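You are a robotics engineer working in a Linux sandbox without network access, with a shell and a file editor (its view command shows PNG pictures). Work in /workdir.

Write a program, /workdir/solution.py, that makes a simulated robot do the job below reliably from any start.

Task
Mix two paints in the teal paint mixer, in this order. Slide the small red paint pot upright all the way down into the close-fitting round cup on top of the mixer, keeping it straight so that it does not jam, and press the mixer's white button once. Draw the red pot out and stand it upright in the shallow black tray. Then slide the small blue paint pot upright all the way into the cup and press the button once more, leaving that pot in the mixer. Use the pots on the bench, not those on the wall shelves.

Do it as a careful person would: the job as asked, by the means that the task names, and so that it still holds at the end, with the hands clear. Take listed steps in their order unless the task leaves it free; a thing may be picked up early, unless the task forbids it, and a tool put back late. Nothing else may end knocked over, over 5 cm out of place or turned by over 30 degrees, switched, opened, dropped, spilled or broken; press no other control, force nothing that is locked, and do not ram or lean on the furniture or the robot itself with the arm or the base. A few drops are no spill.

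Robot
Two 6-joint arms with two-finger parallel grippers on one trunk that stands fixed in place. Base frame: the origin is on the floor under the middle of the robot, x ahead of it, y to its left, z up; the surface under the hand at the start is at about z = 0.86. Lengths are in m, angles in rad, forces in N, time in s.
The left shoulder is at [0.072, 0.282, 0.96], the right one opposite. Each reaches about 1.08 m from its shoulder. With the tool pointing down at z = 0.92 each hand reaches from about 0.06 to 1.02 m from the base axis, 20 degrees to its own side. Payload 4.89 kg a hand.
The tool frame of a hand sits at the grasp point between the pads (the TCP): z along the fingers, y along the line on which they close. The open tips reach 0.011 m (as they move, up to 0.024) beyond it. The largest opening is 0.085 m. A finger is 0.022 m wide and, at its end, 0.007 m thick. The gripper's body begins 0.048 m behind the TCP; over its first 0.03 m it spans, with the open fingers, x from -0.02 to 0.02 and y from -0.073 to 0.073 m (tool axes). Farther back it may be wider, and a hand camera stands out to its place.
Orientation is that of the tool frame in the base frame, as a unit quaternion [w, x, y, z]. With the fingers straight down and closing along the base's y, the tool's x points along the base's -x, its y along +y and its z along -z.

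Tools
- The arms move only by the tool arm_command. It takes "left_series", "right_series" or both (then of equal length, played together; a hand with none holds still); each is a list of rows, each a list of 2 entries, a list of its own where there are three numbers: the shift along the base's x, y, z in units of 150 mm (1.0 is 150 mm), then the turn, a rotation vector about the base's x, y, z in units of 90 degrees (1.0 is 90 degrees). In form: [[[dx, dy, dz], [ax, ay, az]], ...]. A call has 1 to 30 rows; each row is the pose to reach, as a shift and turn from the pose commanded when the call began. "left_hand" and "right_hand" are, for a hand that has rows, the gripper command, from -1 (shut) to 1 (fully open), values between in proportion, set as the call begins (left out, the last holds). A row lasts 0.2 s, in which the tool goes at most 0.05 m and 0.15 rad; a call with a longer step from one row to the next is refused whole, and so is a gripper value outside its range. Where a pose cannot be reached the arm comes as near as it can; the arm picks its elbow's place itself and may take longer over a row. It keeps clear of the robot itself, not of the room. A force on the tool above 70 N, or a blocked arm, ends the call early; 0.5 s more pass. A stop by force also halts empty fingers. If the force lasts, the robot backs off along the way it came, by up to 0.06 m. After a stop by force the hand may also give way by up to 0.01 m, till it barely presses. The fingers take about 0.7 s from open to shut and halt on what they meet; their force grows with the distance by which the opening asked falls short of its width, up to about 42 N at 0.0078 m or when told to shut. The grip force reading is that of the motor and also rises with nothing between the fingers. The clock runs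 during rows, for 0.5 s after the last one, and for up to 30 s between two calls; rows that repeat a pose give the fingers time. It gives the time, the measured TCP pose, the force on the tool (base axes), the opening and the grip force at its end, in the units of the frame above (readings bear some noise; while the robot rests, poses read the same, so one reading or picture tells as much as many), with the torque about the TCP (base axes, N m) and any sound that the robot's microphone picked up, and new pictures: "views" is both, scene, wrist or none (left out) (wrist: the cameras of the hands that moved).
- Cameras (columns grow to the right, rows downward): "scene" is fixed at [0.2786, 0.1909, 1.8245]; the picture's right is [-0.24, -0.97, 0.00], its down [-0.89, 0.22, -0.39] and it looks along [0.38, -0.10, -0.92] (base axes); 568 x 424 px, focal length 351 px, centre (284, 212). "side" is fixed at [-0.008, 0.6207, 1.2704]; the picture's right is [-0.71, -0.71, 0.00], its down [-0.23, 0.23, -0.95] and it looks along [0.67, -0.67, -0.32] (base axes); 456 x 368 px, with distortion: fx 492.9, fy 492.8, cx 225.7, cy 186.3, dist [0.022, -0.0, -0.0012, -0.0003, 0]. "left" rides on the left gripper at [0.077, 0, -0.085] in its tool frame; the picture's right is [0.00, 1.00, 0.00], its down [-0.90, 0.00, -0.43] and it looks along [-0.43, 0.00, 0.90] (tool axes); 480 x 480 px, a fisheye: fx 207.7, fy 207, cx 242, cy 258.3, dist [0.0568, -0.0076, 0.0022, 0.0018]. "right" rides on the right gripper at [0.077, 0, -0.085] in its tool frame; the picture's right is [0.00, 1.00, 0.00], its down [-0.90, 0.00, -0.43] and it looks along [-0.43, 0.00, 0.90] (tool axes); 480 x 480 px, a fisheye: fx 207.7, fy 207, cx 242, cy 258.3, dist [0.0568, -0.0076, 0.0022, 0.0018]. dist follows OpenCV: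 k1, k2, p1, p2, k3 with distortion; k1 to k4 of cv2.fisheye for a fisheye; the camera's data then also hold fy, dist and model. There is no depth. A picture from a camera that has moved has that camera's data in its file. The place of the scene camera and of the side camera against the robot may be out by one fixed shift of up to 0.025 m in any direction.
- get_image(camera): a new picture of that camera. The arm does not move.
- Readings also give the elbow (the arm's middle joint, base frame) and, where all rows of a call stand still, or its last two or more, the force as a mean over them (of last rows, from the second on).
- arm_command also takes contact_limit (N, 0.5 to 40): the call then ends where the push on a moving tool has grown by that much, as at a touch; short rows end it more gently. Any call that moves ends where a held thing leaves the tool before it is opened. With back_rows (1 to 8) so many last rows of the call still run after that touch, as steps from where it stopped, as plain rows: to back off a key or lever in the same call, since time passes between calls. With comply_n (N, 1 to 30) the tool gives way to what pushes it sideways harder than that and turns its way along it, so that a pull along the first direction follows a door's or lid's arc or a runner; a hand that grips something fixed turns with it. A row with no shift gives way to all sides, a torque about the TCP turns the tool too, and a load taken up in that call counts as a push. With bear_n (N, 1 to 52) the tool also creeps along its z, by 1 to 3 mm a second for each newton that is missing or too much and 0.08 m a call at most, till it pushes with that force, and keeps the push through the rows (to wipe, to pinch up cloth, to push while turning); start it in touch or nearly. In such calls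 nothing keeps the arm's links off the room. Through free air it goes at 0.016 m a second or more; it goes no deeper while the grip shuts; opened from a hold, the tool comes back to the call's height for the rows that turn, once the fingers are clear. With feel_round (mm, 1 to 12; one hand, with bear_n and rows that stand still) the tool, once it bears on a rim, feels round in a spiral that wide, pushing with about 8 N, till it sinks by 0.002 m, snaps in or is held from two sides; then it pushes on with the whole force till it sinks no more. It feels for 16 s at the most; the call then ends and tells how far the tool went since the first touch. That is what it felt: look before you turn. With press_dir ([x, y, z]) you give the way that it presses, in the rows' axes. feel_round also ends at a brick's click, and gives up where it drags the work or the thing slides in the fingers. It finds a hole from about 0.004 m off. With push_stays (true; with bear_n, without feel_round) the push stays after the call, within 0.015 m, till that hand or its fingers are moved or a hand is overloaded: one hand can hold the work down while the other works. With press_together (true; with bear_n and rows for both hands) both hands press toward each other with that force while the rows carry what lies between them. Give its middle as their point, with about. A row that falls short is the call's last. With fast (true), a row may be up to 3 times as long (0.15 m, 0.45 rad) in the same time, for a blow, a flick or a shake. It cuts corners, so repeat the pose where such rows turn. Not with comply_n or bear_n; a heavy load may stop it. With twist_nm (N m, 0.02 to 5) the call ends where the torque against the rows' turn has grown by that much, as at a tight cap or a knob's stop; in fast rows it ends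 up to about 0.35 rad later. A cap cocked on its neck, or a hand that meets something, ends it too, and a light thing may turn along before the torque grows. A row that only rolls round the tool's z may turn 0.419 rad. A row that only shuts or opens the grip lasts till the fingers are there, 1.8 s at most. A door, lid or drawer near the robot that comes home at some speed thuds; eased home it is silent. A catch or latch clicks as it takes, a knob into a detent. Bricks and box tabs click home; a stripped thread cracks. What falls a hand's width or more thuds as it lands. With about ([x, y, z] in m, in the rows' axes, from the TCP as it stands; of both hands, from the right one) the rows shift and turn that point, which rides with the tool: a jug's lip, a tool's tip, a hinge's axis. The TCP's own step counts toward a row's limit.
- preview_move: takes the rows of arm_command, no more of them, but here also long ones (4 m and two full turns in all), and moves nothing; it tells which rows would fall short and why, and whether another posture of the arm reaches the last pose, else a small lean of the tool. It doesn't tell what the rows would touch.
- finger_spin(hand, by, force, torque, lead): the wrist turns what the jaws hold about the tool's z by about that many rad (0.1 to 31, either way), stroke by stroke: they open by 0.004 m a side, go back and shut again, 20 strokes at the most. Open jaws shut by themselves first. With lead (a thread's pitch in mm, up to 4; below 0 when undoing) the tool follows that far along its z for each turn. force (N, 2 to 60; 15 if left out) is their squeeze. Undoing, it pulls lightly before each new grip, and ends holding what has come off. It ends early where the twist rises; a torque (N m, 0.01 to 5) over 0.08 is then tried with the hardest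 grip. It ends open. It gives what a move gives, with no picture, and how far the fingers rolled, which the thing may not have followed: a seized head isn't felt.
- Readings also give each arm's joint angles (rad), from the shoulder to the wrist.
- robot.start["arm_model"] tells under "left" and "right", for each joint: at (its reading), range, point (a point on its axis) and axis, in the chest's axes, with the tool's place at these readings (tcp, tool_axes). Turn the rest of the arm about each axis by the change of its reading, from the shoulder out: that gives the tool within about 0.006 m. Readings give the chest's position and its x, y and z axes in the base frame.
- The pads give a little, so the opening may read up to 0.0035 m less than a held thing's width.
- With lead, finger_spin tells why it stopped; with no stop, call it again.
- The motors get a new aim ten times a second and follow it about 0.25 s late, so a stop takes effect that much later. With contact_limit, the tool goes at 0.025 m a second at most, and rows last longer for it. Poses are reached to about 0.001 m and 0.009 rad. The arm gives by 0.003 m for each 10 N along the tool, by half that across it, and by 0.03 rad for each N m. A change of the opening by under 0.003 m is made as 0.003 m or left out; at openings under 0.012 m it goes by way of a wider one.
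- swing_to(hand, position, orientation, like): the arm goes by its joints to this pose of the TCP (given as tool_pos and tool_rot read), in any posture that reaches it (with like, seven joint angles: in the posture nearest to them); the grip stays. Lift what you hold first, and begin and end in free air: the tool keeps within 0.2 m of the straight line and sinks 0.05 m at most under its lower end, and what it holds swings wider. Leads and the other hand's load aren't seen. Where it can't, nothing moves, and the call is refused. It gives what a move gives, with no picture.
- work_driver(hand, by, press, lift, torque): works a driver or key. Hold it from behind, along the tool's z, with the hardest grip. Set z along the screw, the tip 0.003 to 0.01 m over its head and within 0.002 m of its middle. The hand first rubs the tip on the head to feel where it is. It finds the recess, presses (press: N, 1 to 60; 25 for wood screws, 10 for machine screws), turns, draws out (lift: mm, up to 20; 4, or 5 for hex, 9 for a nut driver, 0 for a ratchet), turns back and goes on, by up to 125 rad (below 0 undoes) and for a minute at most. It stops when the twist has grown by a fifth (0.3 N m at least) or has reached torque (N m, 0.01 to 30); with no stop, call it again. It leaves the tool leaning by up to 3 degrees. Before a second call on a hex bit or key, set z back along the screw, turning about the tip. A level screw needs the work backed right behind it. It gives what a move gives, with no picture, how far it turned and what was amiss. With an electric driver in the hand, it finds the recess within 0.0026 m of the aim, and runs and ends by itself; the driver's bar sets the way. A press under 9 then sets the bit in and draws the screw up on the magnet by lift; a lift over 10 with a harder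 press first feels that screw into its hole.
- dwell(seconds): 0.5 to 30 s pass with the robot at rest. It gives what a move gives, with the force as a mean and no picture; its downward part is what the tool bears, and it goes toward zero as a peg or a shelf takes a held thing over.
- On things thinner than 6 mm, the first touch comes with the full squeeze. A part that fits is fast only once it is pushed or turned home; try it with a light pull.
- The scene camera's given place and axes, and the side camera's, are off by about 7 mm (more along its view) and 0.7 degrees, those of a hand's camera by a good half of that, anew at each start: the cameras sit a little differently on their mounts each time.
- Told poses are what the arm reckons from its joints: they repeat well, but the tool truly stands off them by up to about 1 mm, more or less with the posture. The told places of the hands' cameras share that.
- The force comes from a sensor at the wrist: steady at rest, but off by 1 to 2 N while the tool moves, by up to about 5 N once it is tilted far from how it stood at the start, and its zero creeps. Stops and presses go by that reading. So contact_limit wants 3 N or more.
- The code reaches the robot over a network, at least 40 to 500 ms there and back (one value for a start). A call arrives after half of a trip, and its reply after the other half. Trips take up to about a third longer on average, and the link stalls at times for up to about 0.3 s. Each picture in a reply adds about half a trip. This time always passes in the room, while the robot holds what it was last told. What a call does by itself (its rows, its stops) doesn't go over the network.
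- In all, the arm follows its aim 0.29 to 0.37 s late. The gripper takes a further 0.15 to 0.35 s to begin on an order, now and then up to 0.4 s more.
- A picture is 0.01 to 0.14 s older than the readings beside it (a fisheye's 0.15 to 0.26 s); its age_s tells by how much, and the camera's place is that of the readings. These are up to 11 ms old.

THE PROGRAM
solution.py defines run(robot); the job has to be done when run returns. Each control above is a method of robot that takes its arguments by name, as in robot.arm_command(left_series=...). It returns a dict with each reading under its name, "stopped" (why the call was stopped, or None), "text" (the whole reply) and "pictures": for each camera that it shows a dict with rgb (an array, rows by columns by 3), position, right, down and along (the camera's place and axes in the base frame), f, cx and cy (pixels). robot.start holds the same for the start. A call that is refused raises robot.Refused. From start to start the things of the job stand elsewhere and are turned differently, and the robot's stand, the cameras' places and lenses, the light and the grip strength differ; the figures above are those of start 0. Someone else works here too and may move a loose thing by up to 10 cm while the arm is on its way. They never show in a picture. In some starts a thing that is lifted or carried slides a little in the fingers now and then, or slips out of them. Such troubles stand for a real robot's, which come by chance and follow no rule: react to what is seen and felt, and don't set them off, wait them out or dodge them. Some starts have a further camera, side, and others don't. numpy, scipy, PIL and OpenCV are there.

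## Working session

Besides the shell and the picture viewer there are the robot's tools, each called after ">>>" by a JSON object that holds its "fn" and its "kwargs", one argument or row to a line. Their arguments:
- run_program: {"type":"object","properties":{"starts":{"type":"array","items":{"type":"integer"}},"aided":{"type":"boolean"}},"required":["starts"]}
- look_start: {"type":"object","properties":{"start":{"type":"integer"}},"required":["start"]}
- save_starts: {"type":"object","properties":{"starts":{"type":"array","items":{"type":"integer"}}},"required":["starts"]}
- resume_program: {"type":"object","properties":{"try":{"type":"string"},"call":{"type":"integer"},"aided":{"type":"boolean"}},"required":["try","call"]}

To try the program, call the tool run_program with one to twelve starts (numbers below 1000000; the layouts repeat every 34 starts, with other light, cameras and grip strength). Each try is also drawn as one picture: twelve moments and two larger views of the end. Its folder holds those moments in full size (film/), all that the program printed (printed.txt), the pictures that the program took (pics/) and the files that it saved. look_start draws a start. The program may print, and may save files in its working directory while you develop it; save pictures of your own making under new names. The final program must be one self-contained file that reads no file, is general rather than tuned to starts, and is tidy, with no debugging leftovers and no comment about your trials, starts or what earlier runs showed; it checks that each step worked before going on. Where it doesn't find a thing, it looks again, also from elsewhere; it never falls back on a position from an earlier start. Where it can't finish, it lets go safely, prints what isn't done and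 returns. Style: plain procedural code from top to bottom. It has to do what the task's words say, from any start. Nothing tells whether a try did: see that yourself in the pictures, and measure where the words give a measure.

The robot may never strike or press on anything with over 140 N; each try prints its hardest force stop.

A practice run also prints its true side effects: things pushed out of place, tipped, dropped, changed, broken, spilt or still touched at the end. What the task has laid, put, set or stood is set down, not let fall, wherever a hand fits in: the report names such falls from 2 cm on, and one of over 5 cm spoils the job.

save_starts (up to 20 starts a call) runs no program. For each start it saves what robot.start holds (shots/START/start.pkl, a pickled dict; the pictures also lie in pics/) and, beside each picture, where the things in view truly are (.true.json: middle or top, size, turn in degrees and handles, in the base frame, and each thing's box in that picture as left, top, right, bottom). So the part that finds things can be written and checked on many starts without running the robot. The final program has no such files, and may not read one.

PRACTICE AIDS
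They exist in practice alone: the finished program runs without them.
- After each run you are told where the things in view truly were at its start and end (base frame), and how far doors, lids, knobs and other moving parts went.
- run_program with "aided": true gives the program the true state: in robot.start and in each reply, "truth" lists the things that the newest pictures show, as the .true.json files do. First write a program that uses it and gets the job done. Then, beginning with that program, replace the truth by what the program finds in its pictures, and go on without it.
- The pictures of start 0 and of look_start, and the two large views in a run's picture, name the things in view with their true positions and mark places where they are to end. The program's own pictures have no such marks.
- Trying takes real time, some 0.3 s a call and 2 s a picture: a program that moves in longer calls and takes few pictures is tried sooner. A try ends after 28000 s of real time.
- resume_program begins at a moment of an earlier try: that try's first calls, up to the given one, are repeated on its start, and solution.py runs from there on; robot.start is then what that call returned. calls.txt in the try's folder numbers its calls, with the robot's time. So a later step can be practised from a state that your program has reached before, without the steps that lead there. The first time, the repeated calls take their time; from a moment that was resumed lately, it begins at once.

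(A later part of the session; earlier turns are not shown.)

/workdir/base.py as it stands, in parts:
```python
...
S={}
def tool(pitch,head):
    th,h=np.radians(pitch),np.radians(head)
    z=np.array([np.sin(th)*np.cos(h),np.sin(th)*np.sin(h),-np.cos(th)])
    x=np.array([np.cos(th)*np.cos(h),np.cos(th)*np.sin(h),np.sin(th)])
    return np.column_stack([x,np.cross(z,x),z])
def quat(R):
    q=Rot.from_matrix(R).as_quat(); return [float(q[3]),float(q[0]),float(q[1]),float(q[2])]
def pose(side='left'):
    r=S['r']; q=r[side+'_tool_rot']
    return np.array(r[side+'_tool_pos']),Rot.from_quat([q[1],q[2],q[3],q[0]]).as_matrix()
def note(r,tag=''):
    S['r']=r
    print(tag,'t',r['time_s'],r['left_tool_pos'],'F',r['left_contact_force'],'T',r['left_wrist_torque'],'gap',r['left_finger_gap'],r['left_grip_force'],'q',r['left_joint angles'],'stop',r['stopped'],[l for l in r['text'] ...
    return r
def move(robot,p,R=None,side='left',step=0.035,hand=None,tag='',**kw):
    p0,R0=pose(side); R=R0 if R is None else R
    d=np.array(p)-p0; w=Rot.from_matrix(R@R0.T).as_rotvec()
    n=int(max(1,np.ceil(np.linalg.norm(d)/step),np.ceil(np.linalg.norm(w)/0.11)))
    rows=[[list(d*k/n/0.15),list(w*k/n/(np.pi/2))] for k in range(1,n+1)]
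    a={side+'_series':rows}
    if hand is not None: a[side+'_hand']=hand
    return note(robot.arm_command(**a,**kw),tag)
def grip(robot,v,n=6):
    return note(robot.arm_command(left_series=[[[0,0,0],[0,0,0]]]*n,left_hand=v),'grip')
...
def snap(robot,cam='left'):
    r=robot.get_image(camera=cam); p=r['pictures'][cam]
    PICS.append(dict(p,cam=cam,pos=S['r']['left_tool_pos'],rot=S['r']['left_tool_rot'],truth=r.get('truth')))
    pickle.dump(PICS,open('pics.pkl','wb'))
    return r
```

>>> {"fn": "run_program", "kwargs": {
  "starts": [0],
  "aided": true
}}

```text
start 0: the program ran to its end; ended at 33 s after 29 calls; force stops 0; side effects: paint is still touched; picture: runs/003_start0/film.png
truly, at the start (base frame, m): bright paint pot middle [0.51, 0.353, 0.883], turned 131.0 degrees; paint mixer cup top [0.935, 0.04, 0.926], turned -90.0 degrees; paint mixer shake button middle [0.865, 0.07, 0.923], slid to -0.0 (shut 0.0, open 0.002); badge tray inside top [0.52, -0.088, 0.863], turned 0.0 degrees; bright paint pot middle [0.478, 0.171, 0.883], turned 13.0 degrees; raw dragon casting middle [0.655, 0.35, 0.913], turned -90.0 degrees; raw robot casting middle [0.655, 0.26, 0.896], turned -90.0 degrees; sponge middle [0.52, 0.43, 0.876]; badge press lever middle [0.798, -0.15, 1.191], turned to -0.0 degrees (shut 0.0, open 35.0); curing box start button middle [0.77, 0.33, 0.903], slid to -0.0 (shut 0.0, open 0.002); water jug middle [0.595, 0.57, 0.932], turned -90.0 degrees; badge tray middle [0.52, -0.088, 0.87], turned 0.0 degrees; badge blank middle [0.635, -0.148, 0.862], turned -90.0 degrees; badge press ram middle [0.82, -0.15, 1.043], slid to -0.0 (shut 0.0, open 0.087); curing box hood middle [0.914, 0.26, 0.985], turned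 to -0.0 degrees (shut 0.0, open 85.0); ultrasonic bath start button middle [0.842, 0.535, 0.963], slid to -0.0 (shut 0.0, open 0.002)
truly, at the end (base frame, m): bright paint pot middle [0.517, 0.357, 0.991], turned 131.0 degrees; paint mixer cup top [0.935, 0.04, 0.926], turned -90.0 degrees; paint mixer shake button middle [0.865, 0.07, 0.923], slid to -0.0 (shut 0.0, open 0.002); badge tray inside top [0.52, -0.088, 0.863], turned 0.0 degrees; bright paint pot middle [0.478, 0.171, 0.883], turned 13.0 degrees; sponge middle [0.52, 0.43, 0.876]; raw dragon casting middle [0.655, 0.35, 0.913], turned -90.0 degrees; raw robot casting middle [0.655, 0.26, 0.896], turned -90.0 degrees; water jug middle [0.595, 0.57, 0.932], turned -90.0 degrees; curing box start button middle [0.77, 0.33, 0.903], slid to -0.0 (shut 0.0, open 0.002); bright paint pot middle [0.735, 0.072, 0.883], turned 0.0 degrees; ultrasonic bath start button middle [0.842, 0.535, 0.963], slid to -0.0 (shut 0.0, open 0.002); ultrasonic bath time knob middle [0.84, 0.59, 0.969], turned to 0.0 degrees (shut 0.0, open 60.0); curing box hood middle [0.914, 0.26, 0.985], turned to -0.0 degrees (shut 0.0, open 85.0); night bus bagged disc middle [0.556, -0.499, 0.876], turned -86.0 degrees; slow tide bagged disc middle [0.555, -0.5, 0.865], turned -90.0 degrees
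truly, parts that move: paint mixer shake button slides from 0 (shut) to 2 (open) mm: -0 at the start, -0 to -0 on the way, -0 at the end; badge press lever turns from 0 (shut) to 35 (open) degrees: -0 at the start, -0 to -0 on the way, -0 at the end; curing box start button slides from 0 (shut) to 2 (open) mm: -0 at the start, -0 to -0 on the way, -0 at the end; badge press ram slides from 0 (shut) to 87 (open) mm: -0 at the start, -0 to -0 on the way, -0 at the end; curing box hood turns from 0 (shut) to 85 (open) degrees: -0 at the start, -0 to -0 on the way, -0 at the end; ultrasonic bath start button slides from 0 (shut) to 2 (open) mm: -0 at the start, -0 to -0 on the way, -0 at the end; ultrasonic bath time knob turns from 0 (shut) to 60 (open) degrees: 0 at the start, 0 to 0 on the way, 0 at the end; paint mixer spinning cup turns from 0 (shut) to 360 (open) degrees: 0 at the start, 0 to 0 on the way, 0 at the end
]]
 t 10.1 [0.8353, 0.0409, 1.0856] F [1.5, 2.1, -0.1] T [-0.2, 0.11, -0.3] gap 0.0851 0.2 q [0.36, 0.625, 0.0, 1.285, 2.726, 1.787, -2.943] stop None []
 t 11.9 [0.9345, 0.0397, 1.046] F [1.2, 2.4, -0.6] T [-0.24, 0.01, -0.32] gap 0.0851 0.0 q [0.314, 0.876, 0.0, 0.948, 2.653, 1.749, -2.979] stop None []
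 t 13.4 [0.9348, 0.0399, 0.9965] F [1.3, 2.0, 0.1] T [-0.18, 0.1, -0.28] gap 0.0851 0.1 q [0.314, 0.918, 0.0, 0.997, 2.737, 1.749, -2.979] stop None []
 t 15.4 [0.885, 0.0402, 0.9963] F [0.9, 2.8, -1.0] T [-0.27, -0.05, -0.38] gap 0.0851 0.0 q [0.337, 0.812, 0.0, 1.203, 2.834, 1.772, -2.958] stop None []
 t 17.1 [0.8852, 0.04, 1.0855] F [1.2, 2.1, -0.7] T [-0.2, 0.01, -0.3] gap 0.0851 0.0 q [0.337, 0.733, 0.0, 1.101, 2.653, 1.772, -2.958] stop None []
 t 19.5 [0.6198, 0.08, 1.0995] F [1.2, 2.4, -0.4] T [-0.23, 0.03, -0.32] gap 0.0851 0.0 q [0.438, 0.168, 0.0, 1.909, 2.883, 1.84, -2.889] stop None []
 t 22.1 [0.5103, 0.3525, 1.0608] F [1.5, 1.9, -0.6] T [-0.16, 0.07, -0.16] gap 0.0851 0.1 q [0.077, -0.22, 0.0, 2.386, 2.906, 2.004, -2.717] stop None []
 t 23.8 [0.5102, 0.3531, 0.96] F [1.4, 2.5, -0.4] T [-0.23, 0.08, -0.21] gap 0.0592 0.1 q [0.08, 0.051, 0.0, 2.524, 3.318, 2.011, -2.705] stop None []
 t 27.1 [0.503, 0.3497, 0.9018] F [1.3, 2.2, 0.0] T [-0.23, 0.09, -0.2] gap 0.0592 0.1 q [0.089, 0.262, 0.0, 2.58, 3.581, 2.011, -2.705] stop None []
grip t 30.0 [0.503, 0.3497, 0.902] F [0.7, 1.9, -0.2] T [-0.18, 0.04, -0.2] gap 0.0319 42.3 q [0.087, 0.255, 0.0, 2.578, 3.569, 2.007, -2.704] stop None []
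 t 32.1 [0.5098, 0.353, 1.0102] F [0.8, 1.7, -1.5] T [-0.13, -0.05, -0.19] gap 0.0319 41.9 q [0.073, -0.108, 0.0, 2.463, 3.093, 1.998, -2.714] stop None []
time_s: 32.1
left_tool_pos: [0.5098, 0.353, 1.0102]
left_tool_rot: [-0.104, 0.884, 0.236, 0.391]
left_contact_force: [0.8, 1.7, -1.5]
left_wrist_torque: [-0.13, -0.05, -0.19]
left_finger_gap: 0.0319
left_grip_force: 41.9
left_joint angles: [0.073, -0.108, 0.0, 2.463, 3.093, 1.998, -2.714]
left_elbow: [0.0132, 0.4158, 1.3821]
right_tool_pos: [0.3493, -0.4997, 1.2498]
right_tool_rot: [0.0, 0.0, 1.0, 0.0]
right_contact_force: [0.0, -0.1, 0.4]
right_wrist_torque: [0.01, -0.01, 0.0]
right_finger_gap: 0.0851
right_grip_force: 0.2
right_joint angles: [-0.731, -0.469, 0.0, 1.641, 1.171, 1.571, -0.731]
right_elbow: [-0.0792, -0.2859, 1.339]
left joints allow a turn about the tool's z of: [0.349, -5.76]
chest position: [0.0, 0.0001, 0.9601]
chest axes: [[1.0, 0.0001, 0.0001], [-0.0001, 1.0, 0.0], [-0.0001, 0.0, 1.0]]
```

```bash
cd /workdir; ls runs/003_start0 runs/003_start0/*/; cat runs/003_start0/calls.txt | cut -c1-200 | head -8; cat > pm.py <<'E'
import sys, glob, cv2, numpy as np
# montage: pm.py out cols scale files...
out,cols,sc=sys.argv[1],int(sys.argv[2]),float(sys.argv[3])
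ims=[]
for f in sys.argv[4:]:
    im=cv2.imread(f); c=np.zeros((480,568 if any(('scene' in g) for g in sys.argv[4:]) else 480,3),np.uint8); h,w=min(480,im.shape[0]),min(c.shape[1],im.shape[1]); c[:h,:w]=im[:h,:w]
    c=cv2.resize(c,None,fx=sc,fy=sc,interpolation=cv2.INTER_CUBIC)
    cv2.putText(c,f.split('/')[-1][:-4],(5,20),0,0.6,(0,255,255),2); ims.append(c)
while len(ims)%cols: ims.append(ims[0]*0)
cv2.imwrite(out,np.vstack([np.hstack(ims[i:i+cols]) for i in range(0,len(ims),cols)]))
E
python3 pm.py v/m.png 3 1.3 $(ls runs/003_start0/pics/*left.png | tail -n 10 | head -9)
```

```text
runs/003_start0:
calls.txt
film
film.png
pics
pics.pkl
printed.txt
solution.py

runs/003_start0/film/:
00_0s.png
01_7s.png
02_7s.png
03_8s.png
04_13s.png
05_14s.png
06_14s.png
07_19s.png
08_27s.png
09_32s.png
10_32s.png
11_33s.png

runs/003_start0/pics/:
000_left.json
000_left.png
000_right.json
000_right.png
000_scene.json
000_scene.png
000_side.json
000_side.png
004_left.json
004_left.png
005_scene.json
005_scene.png
006_side.json
006_side.png
008_left.json
008_left.png
010_left.json
010_left.png
013_left.json
013_left.png
014_scene.json
014_scene.png
015_side.json
015_side.png
017_left.json
017_left.png
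022_left.json
022_left.png
024_left.json
024_left.png
027_left.json
027_left.png
029_left.json
029_left.png
030_side.json
030_side.png
032_left.json
032_left.png
034_side.json
034_side.png
1 3.0 s arm_command
2 7.1 s swing_to
3 7.3 s get_image
4 7.5 s get_image
5 7.8 s get_image
6 10.1 s arm_command
7 10.2 s get_image
8 11.9 s arm_command
```

View /workdir/v/m.png

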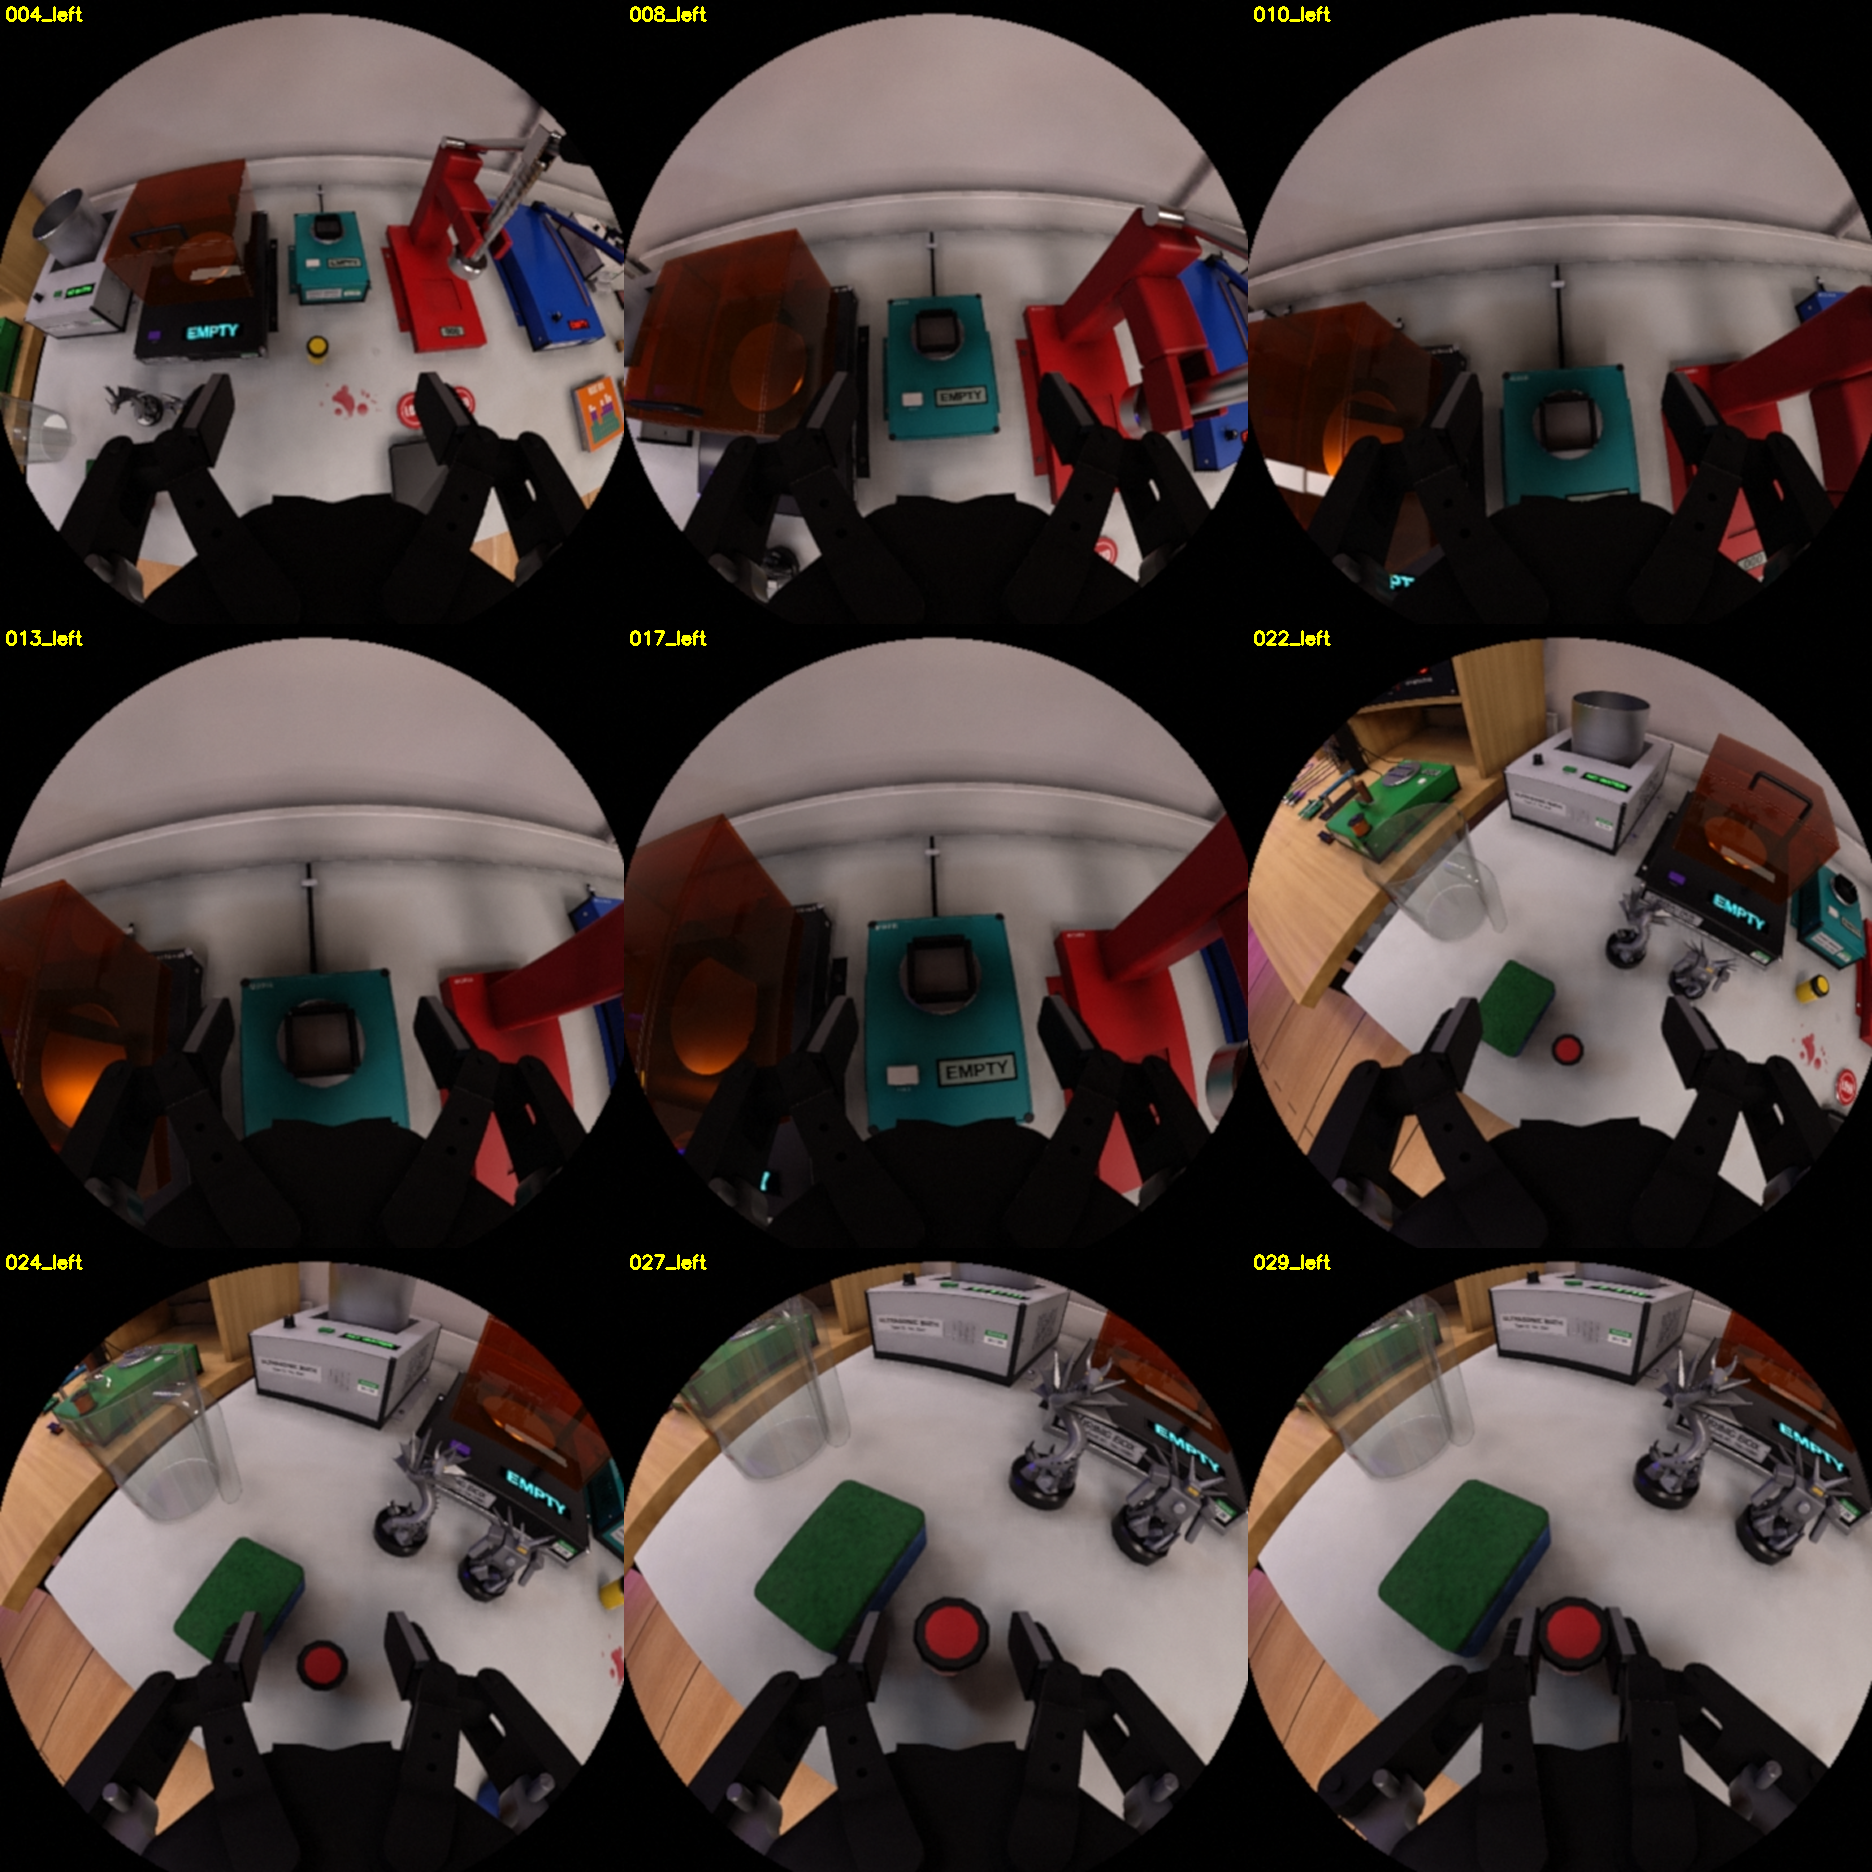

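View /workdir/runs/003_start0/film.png

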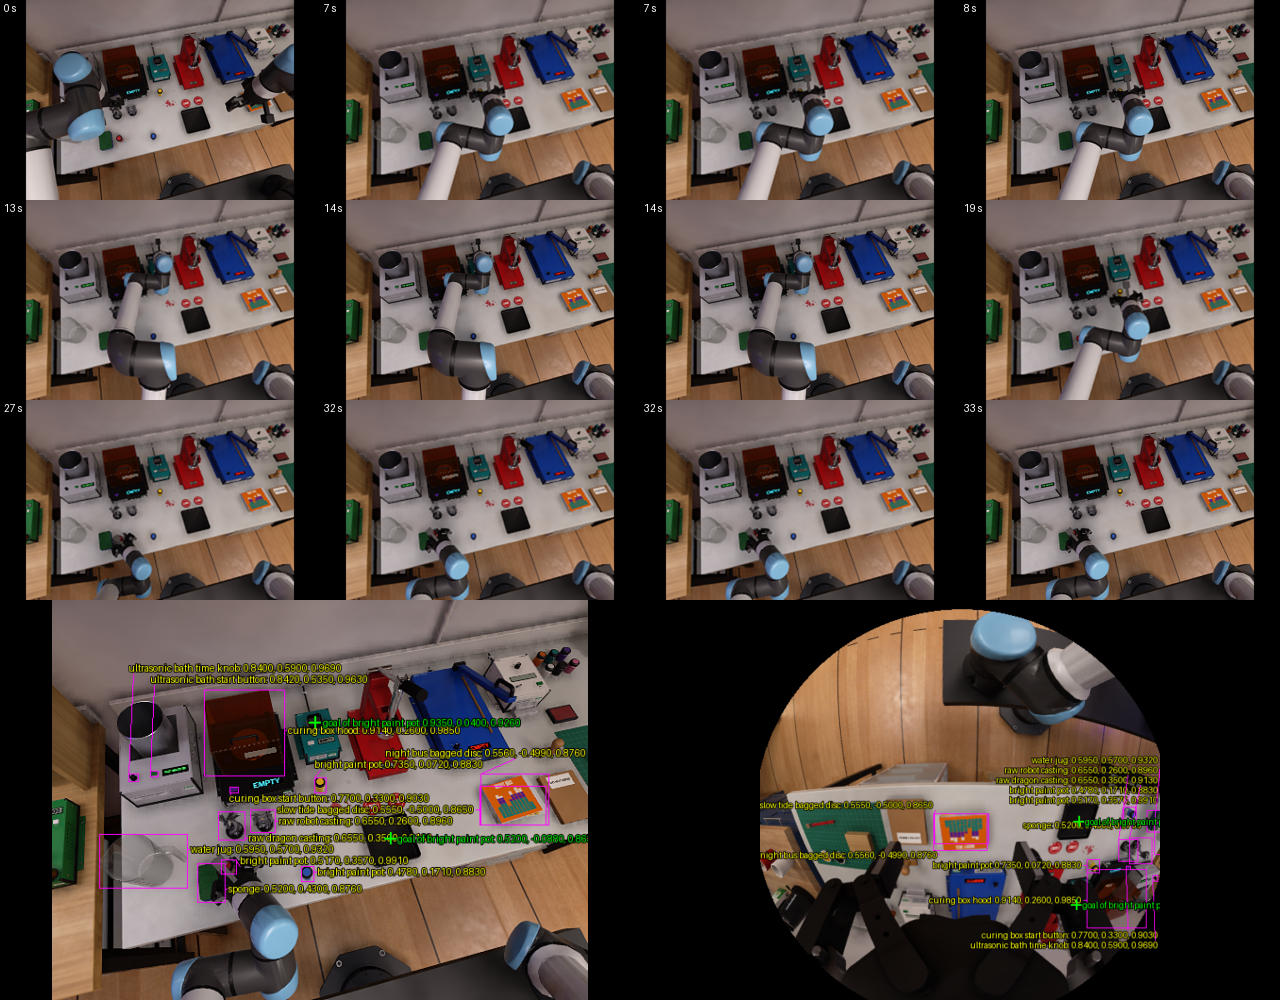

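```bash
cd /workdir; cat > vis.py <<'E'
import numpy as np, cv2, pickle
def project(pic,P):
    D=np.asarray(P,float)-pic['position']
    x,y,z=D@pic['right'],D@pic['down'],D@pic['along']
    k=pic.get('dist'); 
    if pic.get('model')=='fisheye':
        r=np.hypot(x,y)+1e-12; t=np.arctan2(r,z); t2=t*t
        s=t*(1+t2*(k[0]+t2*(k[1]+t2*(k[2]+t2*k[3]))))/r
        u,v=x*s,y*s
    else:
        u,v=x/z,y/z
        if k is not None:
            r2=u*u+v*v; g=1+r2*(k[0]+r2*(k[1]+r2*k[4]))
            u,v=u*g+2*k[2]*u*v+k[3]*(r2+2*u*u), v*g+k[2]*(r2+2*v*v)+2*k[3]*u*v
    return np.stack([pic['cx']+pic['f']*u,pic['cy']+pic.get('fy',pic['f'])*v],-1)
def ortho(pic,c,z,half,res):
    n=int(round(half/res)); a=np.arange(-n,n+1)*res
    X,Y=np.meshgrid(c[0]-a,c[1]-a,indexing='ij')
    uv=project(pic,np.stack([X,Y,np.full_like(X,z)],-1)).astype(np.float32)
    return cv2.remap(pic['rgb'],uv[...,0],uv[...,1],cv2.INTER_CUBIC)
def show(ims,cols,out='v/m.png',gamma=1):
    ims=[(255*(i/255.)**gamma).astype(np.uint8) for i in ims]
    while len(ims)%cols: ims.append(ims[0]*0)
    cv2.imwrite(out,np.vstack([np.hstack(ims[i:i+cols]) for i in range(0,len(ims),cols)])[:,:,::-1])
def grid(im,res,step=0.01):
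    im=im.copy(); n=im.shape[0]//2; k=int(round(step/res))
    for i in range(n%k,im.shape[0],k):
        for j in range(n%k,im.shape[0],k): cv2.circle(im,(j,i),1,(255,255,0),-1)
    cv2.drawMarker(im,(n,n),(0,255,0),0,10); return im
E
python3 - <<'E'
from vis import *
P=pickle.load(open('runs/003_start0/pics.pkl','rb'))
L=[p for p in P if p['cam']=='left']
ims=[]
for i in (1,2,3,4):
    ims.append(grid(ortho(L[i],(0.935,0.04),0.926,0.06,0.0002),0.0002))
for i in (7,8):
    ims.append(grid(ortho(L[i],(0.51,0.353),0.906,0.03,0.0001),0.0001))
show(ims,3,gamma=0.55)
E
python3 - <<'E'
import cv2,numpy as np
a=cv2.imread('/workdir/runs/003_start0/pics/030_side.png');b=cv2.imread('/workdir/runs/003_start0/pics/034_side.png');c=cv2.imread('/workdir/runs/003_start0/pics/015_side.png');d=cv2.imread('/workdir/shots/0/pics/000_side.png')
f=lambda i:(255*(cv2.resize(i,None,fx=2,fy=2,interpolation=cv2.INTER_CUBIC)/255.)**.7).astype(np.uint8)
d=cv2.resize(np.hstack([d[150:242,70:184][:, :57],d[250:342,180:237]]),(456,368),interpolation=cv2.INTER_CUBIC)
cv2.imwrite('/workdir/v/m2.png',np.vstack([np.hstack([f(a),f(b)]),np.hstack([f(c),f(d)])]))
E
```

```text
(no output)
```

View /workdir/v/m.png

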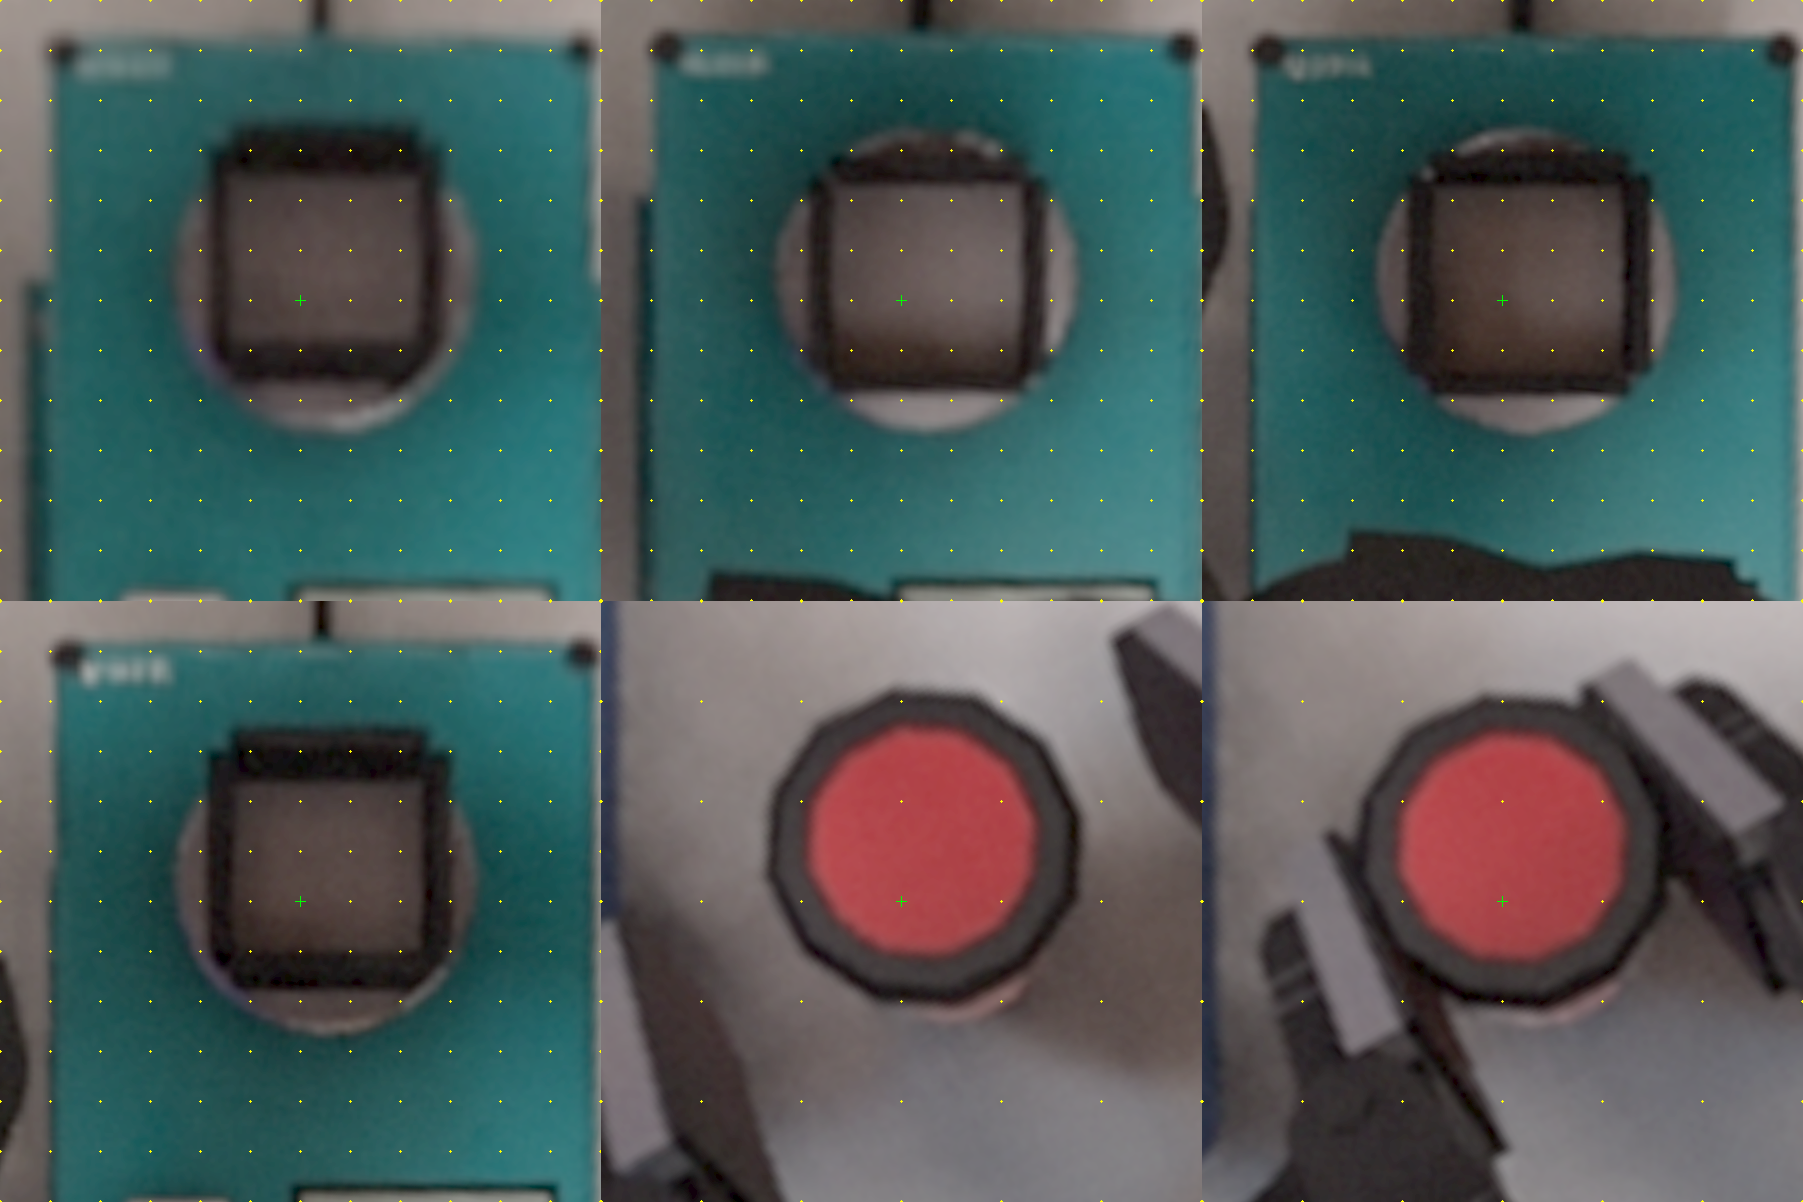

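View /workdir/v/m2.png

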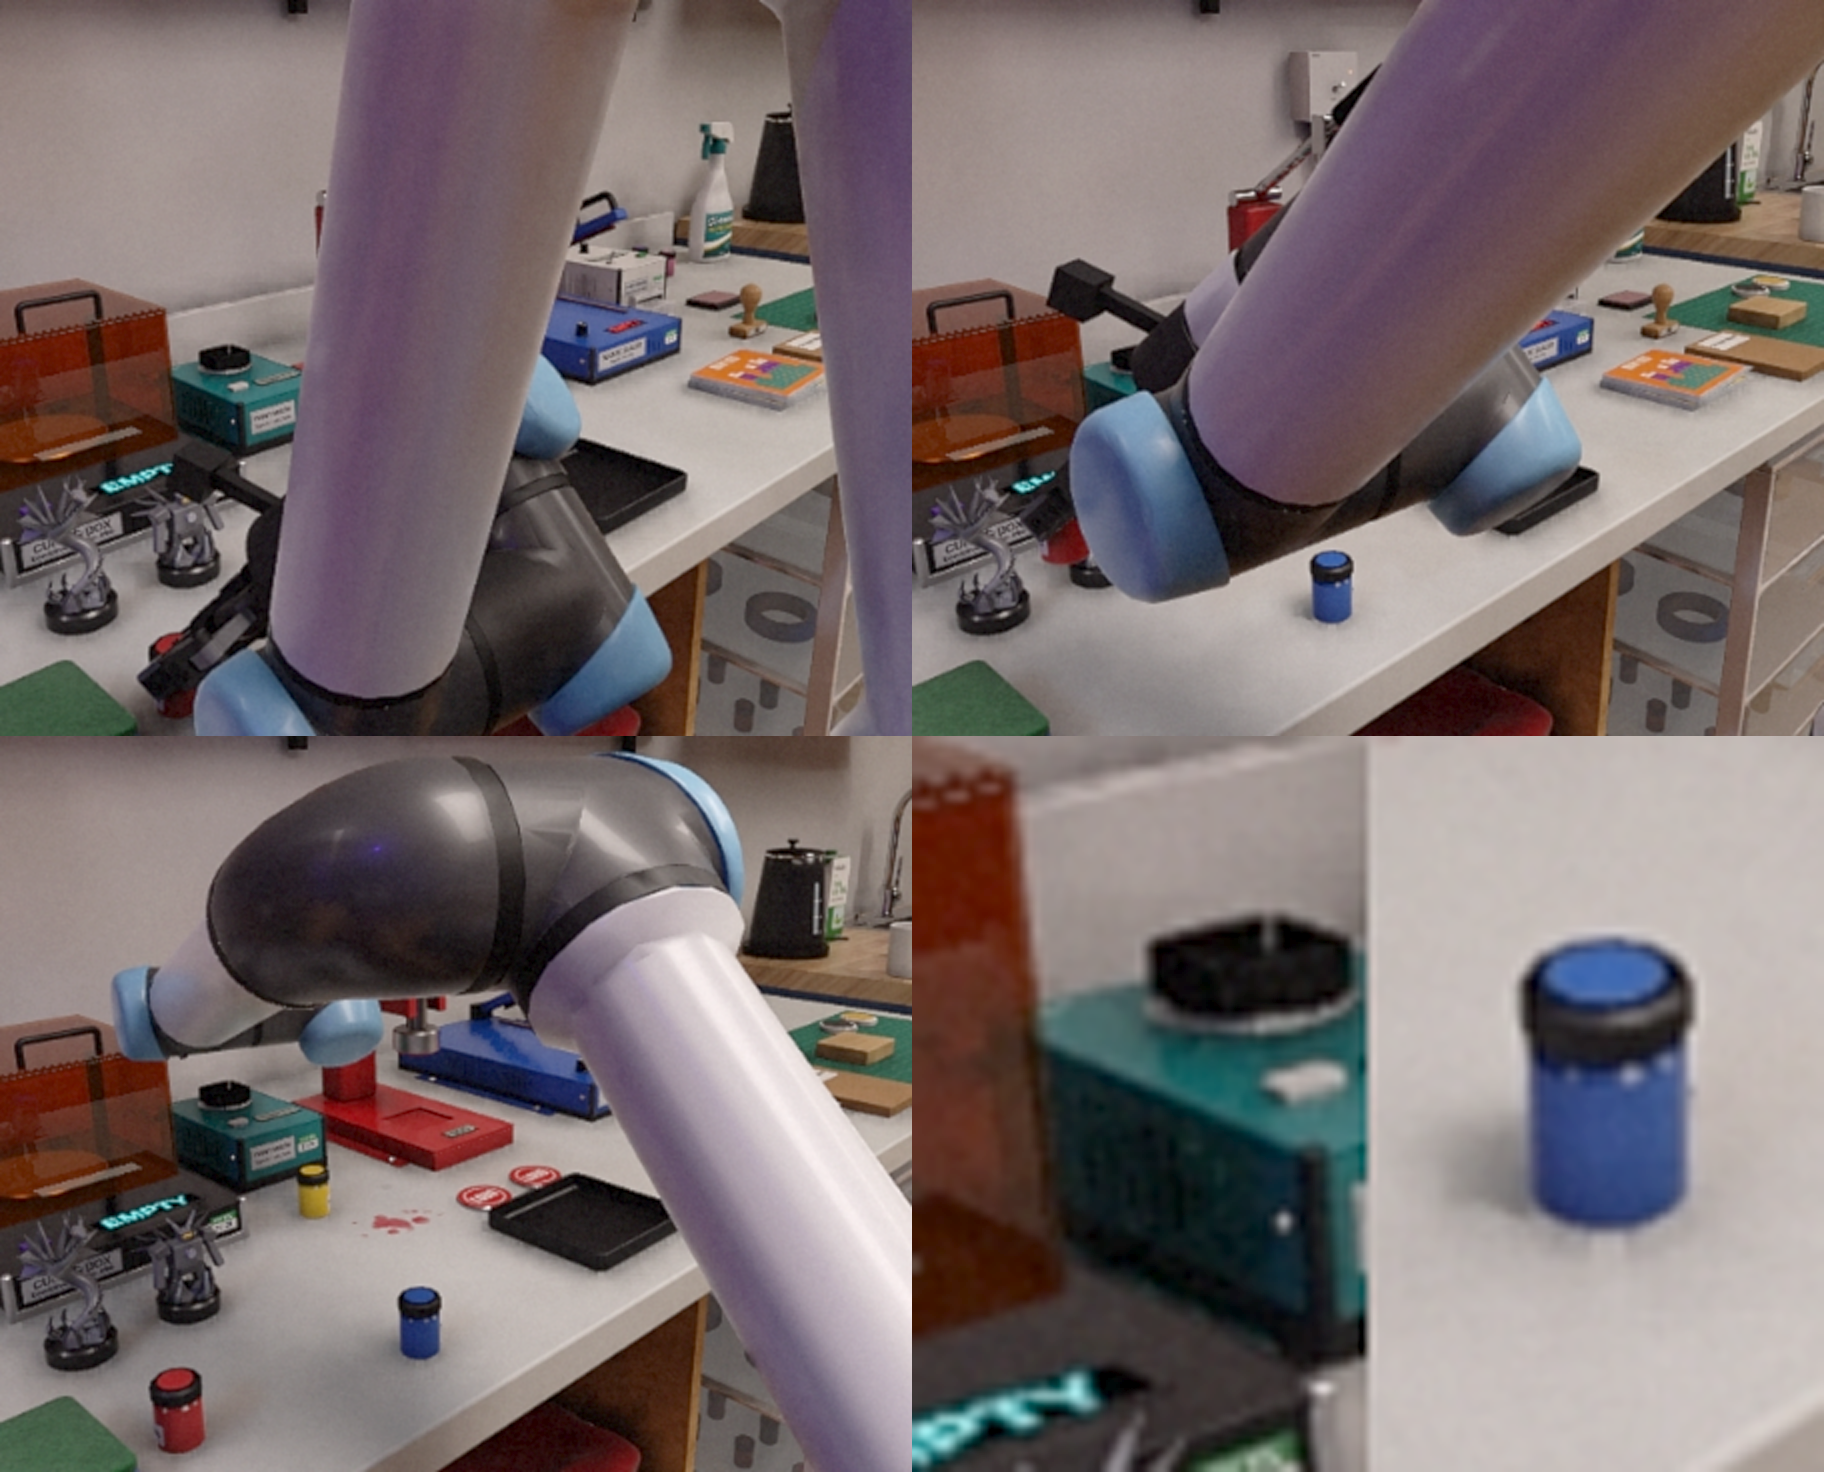

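```bash
cd /workdir; cat > base2.py <<'E'
B=np.array([0.06,0.42,0.96]); L1,L2,D4,D5,D6=0.425,0.392,0.127,0.1,0.242
def plane(p,th,h):
    W=np.array(p)-D6*tool(th,h)[:,2]-B
    return np.degrees(np.arctan2(W[1],W[0])+np.arcsin(min(1,D4/np.hypot(W[0],W[1])))),W
def head_for(p,th,delta):
    h=0
    for _ in range(30): h=0.5*h+0.5*(plane(p,th,h)[0]+delta)
    return h
def elbow(p,th,h):
    ph,W=plane(p,th,h); n=np.array([-np.sin(np.radians(ph)),np.cos(np.radians(ph)),0])
    a=np.cross(tool(th,h)[:,2],n); a/=np.linalg.norm(a)
    V=W+D4*n-D5*a
    return np.arccos(np.clip((V@V-L1**2-L2**2)/(2*L1*L2),-1,1))
def travel(robot,p,th,h,tag='',step=0.035,**kw):
    p0,R0=pose(); p=np.array(p,float)
    th0=np.degrees(np.arccos(-R0[2,2])); h0=np.degrees(np.arctan2(-R0[0,1],R0[1,1])) if R0[1,1]*R0[0,2]>0 and False else np.degrees(np.arctan2(R0[1,2],R0[0,2]))
    d0=h0-plane(p0,th0,h0)[0]; d1=h-plane(p,th,h)[0]
    n=int(max(1,np.ceil(np.linalg.norm(p-p0)/step),np.ceil(abs(h-h0)/4),np.ceil(abs(th-th0)/4)))
    rows=[]
    for k in range(1,n+1):
        s=k/n; q=p0+(p-p0)*s; t=th0+(th-th0)*s
        R=tool(t,head_for(q,t,d0+(d1-d0)*s) if k<n else h)
        rows.append([list((q-p0)/0.15),list(Rot.from_matrix(R@R0.T).as_rotvec()/(np.pi/2))])
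    return note(robot.arm_command(left_series=rows,**kw),tag)
E
cat base.py vis.py base2.py > solution.py; cat >> solution.py <<'E'
def things(r,name): return [t for t in r['truth'] if t['name']==name]
def findpot(r,cam,col):
    pic=r['pictures'][cam]; best=None
    for t in things(r,'bright paint pot'):
        if t['yaw']==0.0 and t['tilt']==0: continue
        c=np.array(t['centre']); u,v=project(pic,c+[0,0,0.023]).round().astype(int)
        if not(1<u<pic['rgb'].shape[1]-2 and 1<v<pic['rgb'].shape[0]-2): continue
        m=pic['rgb'][v-2:v+3,u-2:u+3].mean((0,1)); s=(m[0]-m[2])*(1 if col=='red' else -1)
        if best is None or s>best[0]: best=(s,c)
    return best[1]
def near(r,c):
    ts=things(r,'bright paint pot')
    if not ts: print('   no pot in truth'); return c
    t=min(ts,key=lambda t:np.linalg.norm(np.array(t['centre'])-c)); p,R=pose()
    print('   pot',t['centre'],'tilt',t['tilt'],'rel',np.array(t['centre'])-p)
    return np.array(t['centre'])
def fwd(h): return np.array([np.cos(np.radians(h)),np.sin(np.radians(h)),0])
def up(z): return np.array([0,0,z])
def run(robot):
    S['r']=robot.start
    move(robot,[0.33,-0.55,1.25],side='right')
    note(robot.swing_to(hand='left',position=[0.5,0.05,1.15],orientation=quat(tool(35,5)),like=[0.5,0.0,0,2.0,2.9,2.0,-2.8]))
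    r=snap(robot); rs=snap(robot,'scene')
    cup=np.array(things(rs,'paint mixer cup')[0]['top']); btn=cup+[-0.07,0.03,0]
    tray=np.array(things(rs,'badge tray inside')[0]['top'])
    pots={c:findpot(robot.start,'scene',c) for c in('red','blue')}
    for th in (38,42,46,50,54):
        hc=max(-4,head_for(cup+up(0.07),th,14))
        if elbow(cup+up(0.085),th,hc)>0.35: break
    print('pitch',th,hc,pots)
    gate=cup+[-0.2,0,0.1]
    def at(c,h,dz): return np.array([c[0],c[1],dz])-0.007*fwd(h)
    travel(robot,gate,th,hc); snap(robot)
    travel(robot,at(cup,hc,1.0),th,hc); snap(robot)
    travel(robot,gate,th,hc)
    def grab(c,h,z):
        travel(robot,at(c,h,z+0.044),th,h,left_hand=0.4,contact_limit=8); near(snap(robot),c)
        grip(robot,-1); near(snap(robot),c)
    def put(c,h,z):
        travel(robot,at(c,h,z+0.038),th,h,contact_limit=6,step=0.003,tag='put'); near(snap(robot),pose()[0])
        grip(robot,0.3); near(snap(robot),pose()[0])
    def press():
        R=tool(th,hc); off=0.024*R[:,2]-0.011*R[:,0]
        travel(robot,btn-off+up(0.06),th,hc,left_hand=-1); snap(robot)
        travel(robot,btn-off+up(0.008),th,hc); snap(robot)
        r=travel(robot,btn-off+up(-0.008),th,hc,contact_limit=12,step=0.002,tag='press'); print(r['text'].split('chest axes')[-1])
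        r=travel(robot,btn-off+up(0.06),th,hc,left_hand=0.4)
        for i in range(4):
            snap(robot); r=note(robot.dwell(seconds=1.5),'dwell'); print([l for l in r['text'].split('\n') if not l.startswith(('left','right','chest','time','truth'))])
    for col in ('red','blue'):
        c=pots[col]; h=max(0,head_for(c,th,25))
        travel(robot,at(c,h,1.02)-0.06*fwd(h),th,h,left_hand=0.4); c=near(snap(robot),c)
        travel(robot,at(c,h,0.96),th,h); c=near(snap(robot),c)
        grab(c,h,0.86)
        travel(robot,at(c,h,1.02),th,h); near(snap(robot),pose()[0])
        travel(robot,gate,th,hc); near(snap(robot),pose()[0])
        travel(robot,at(cup,hc,1.0),th,hc); near(snap(robot),pose()[0])
        put(cup,hc,0.926)
        travel(robot,at(cup,hc,1.01),th,hc)
        press()
        if col=='red':
            travel(robot,at(cup,hc,1.01),th,hc); c=near(snap(robot),cup)
            grab(c,hc,0.926)
            travel(robot,at(cup,hc,1.01),th,hc); near(snap(robot),pose()[0])
            travel(robot,gate,th,hc); near(snap(robot),pose()[0])
            h=head_for(tray,th,30)
            travel(robot,at(tray,h,1.02)-0.08*fwd(h),th,h); r=snap(robot); near(r,pose()[0])
            if things(r,'badge tray inside'): tray=np.array(things(r,'badge tray inside')[0]['top'])
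            travel(robot,at(tray,h,0.925),th,h)
            put(tray,h,0.863)
            travel(robot,at(tray,h,1.02),th,h); snap(robot)
    travel(robot,gate,th,hc); snap(robot)
E
```

```text
(no output)
```

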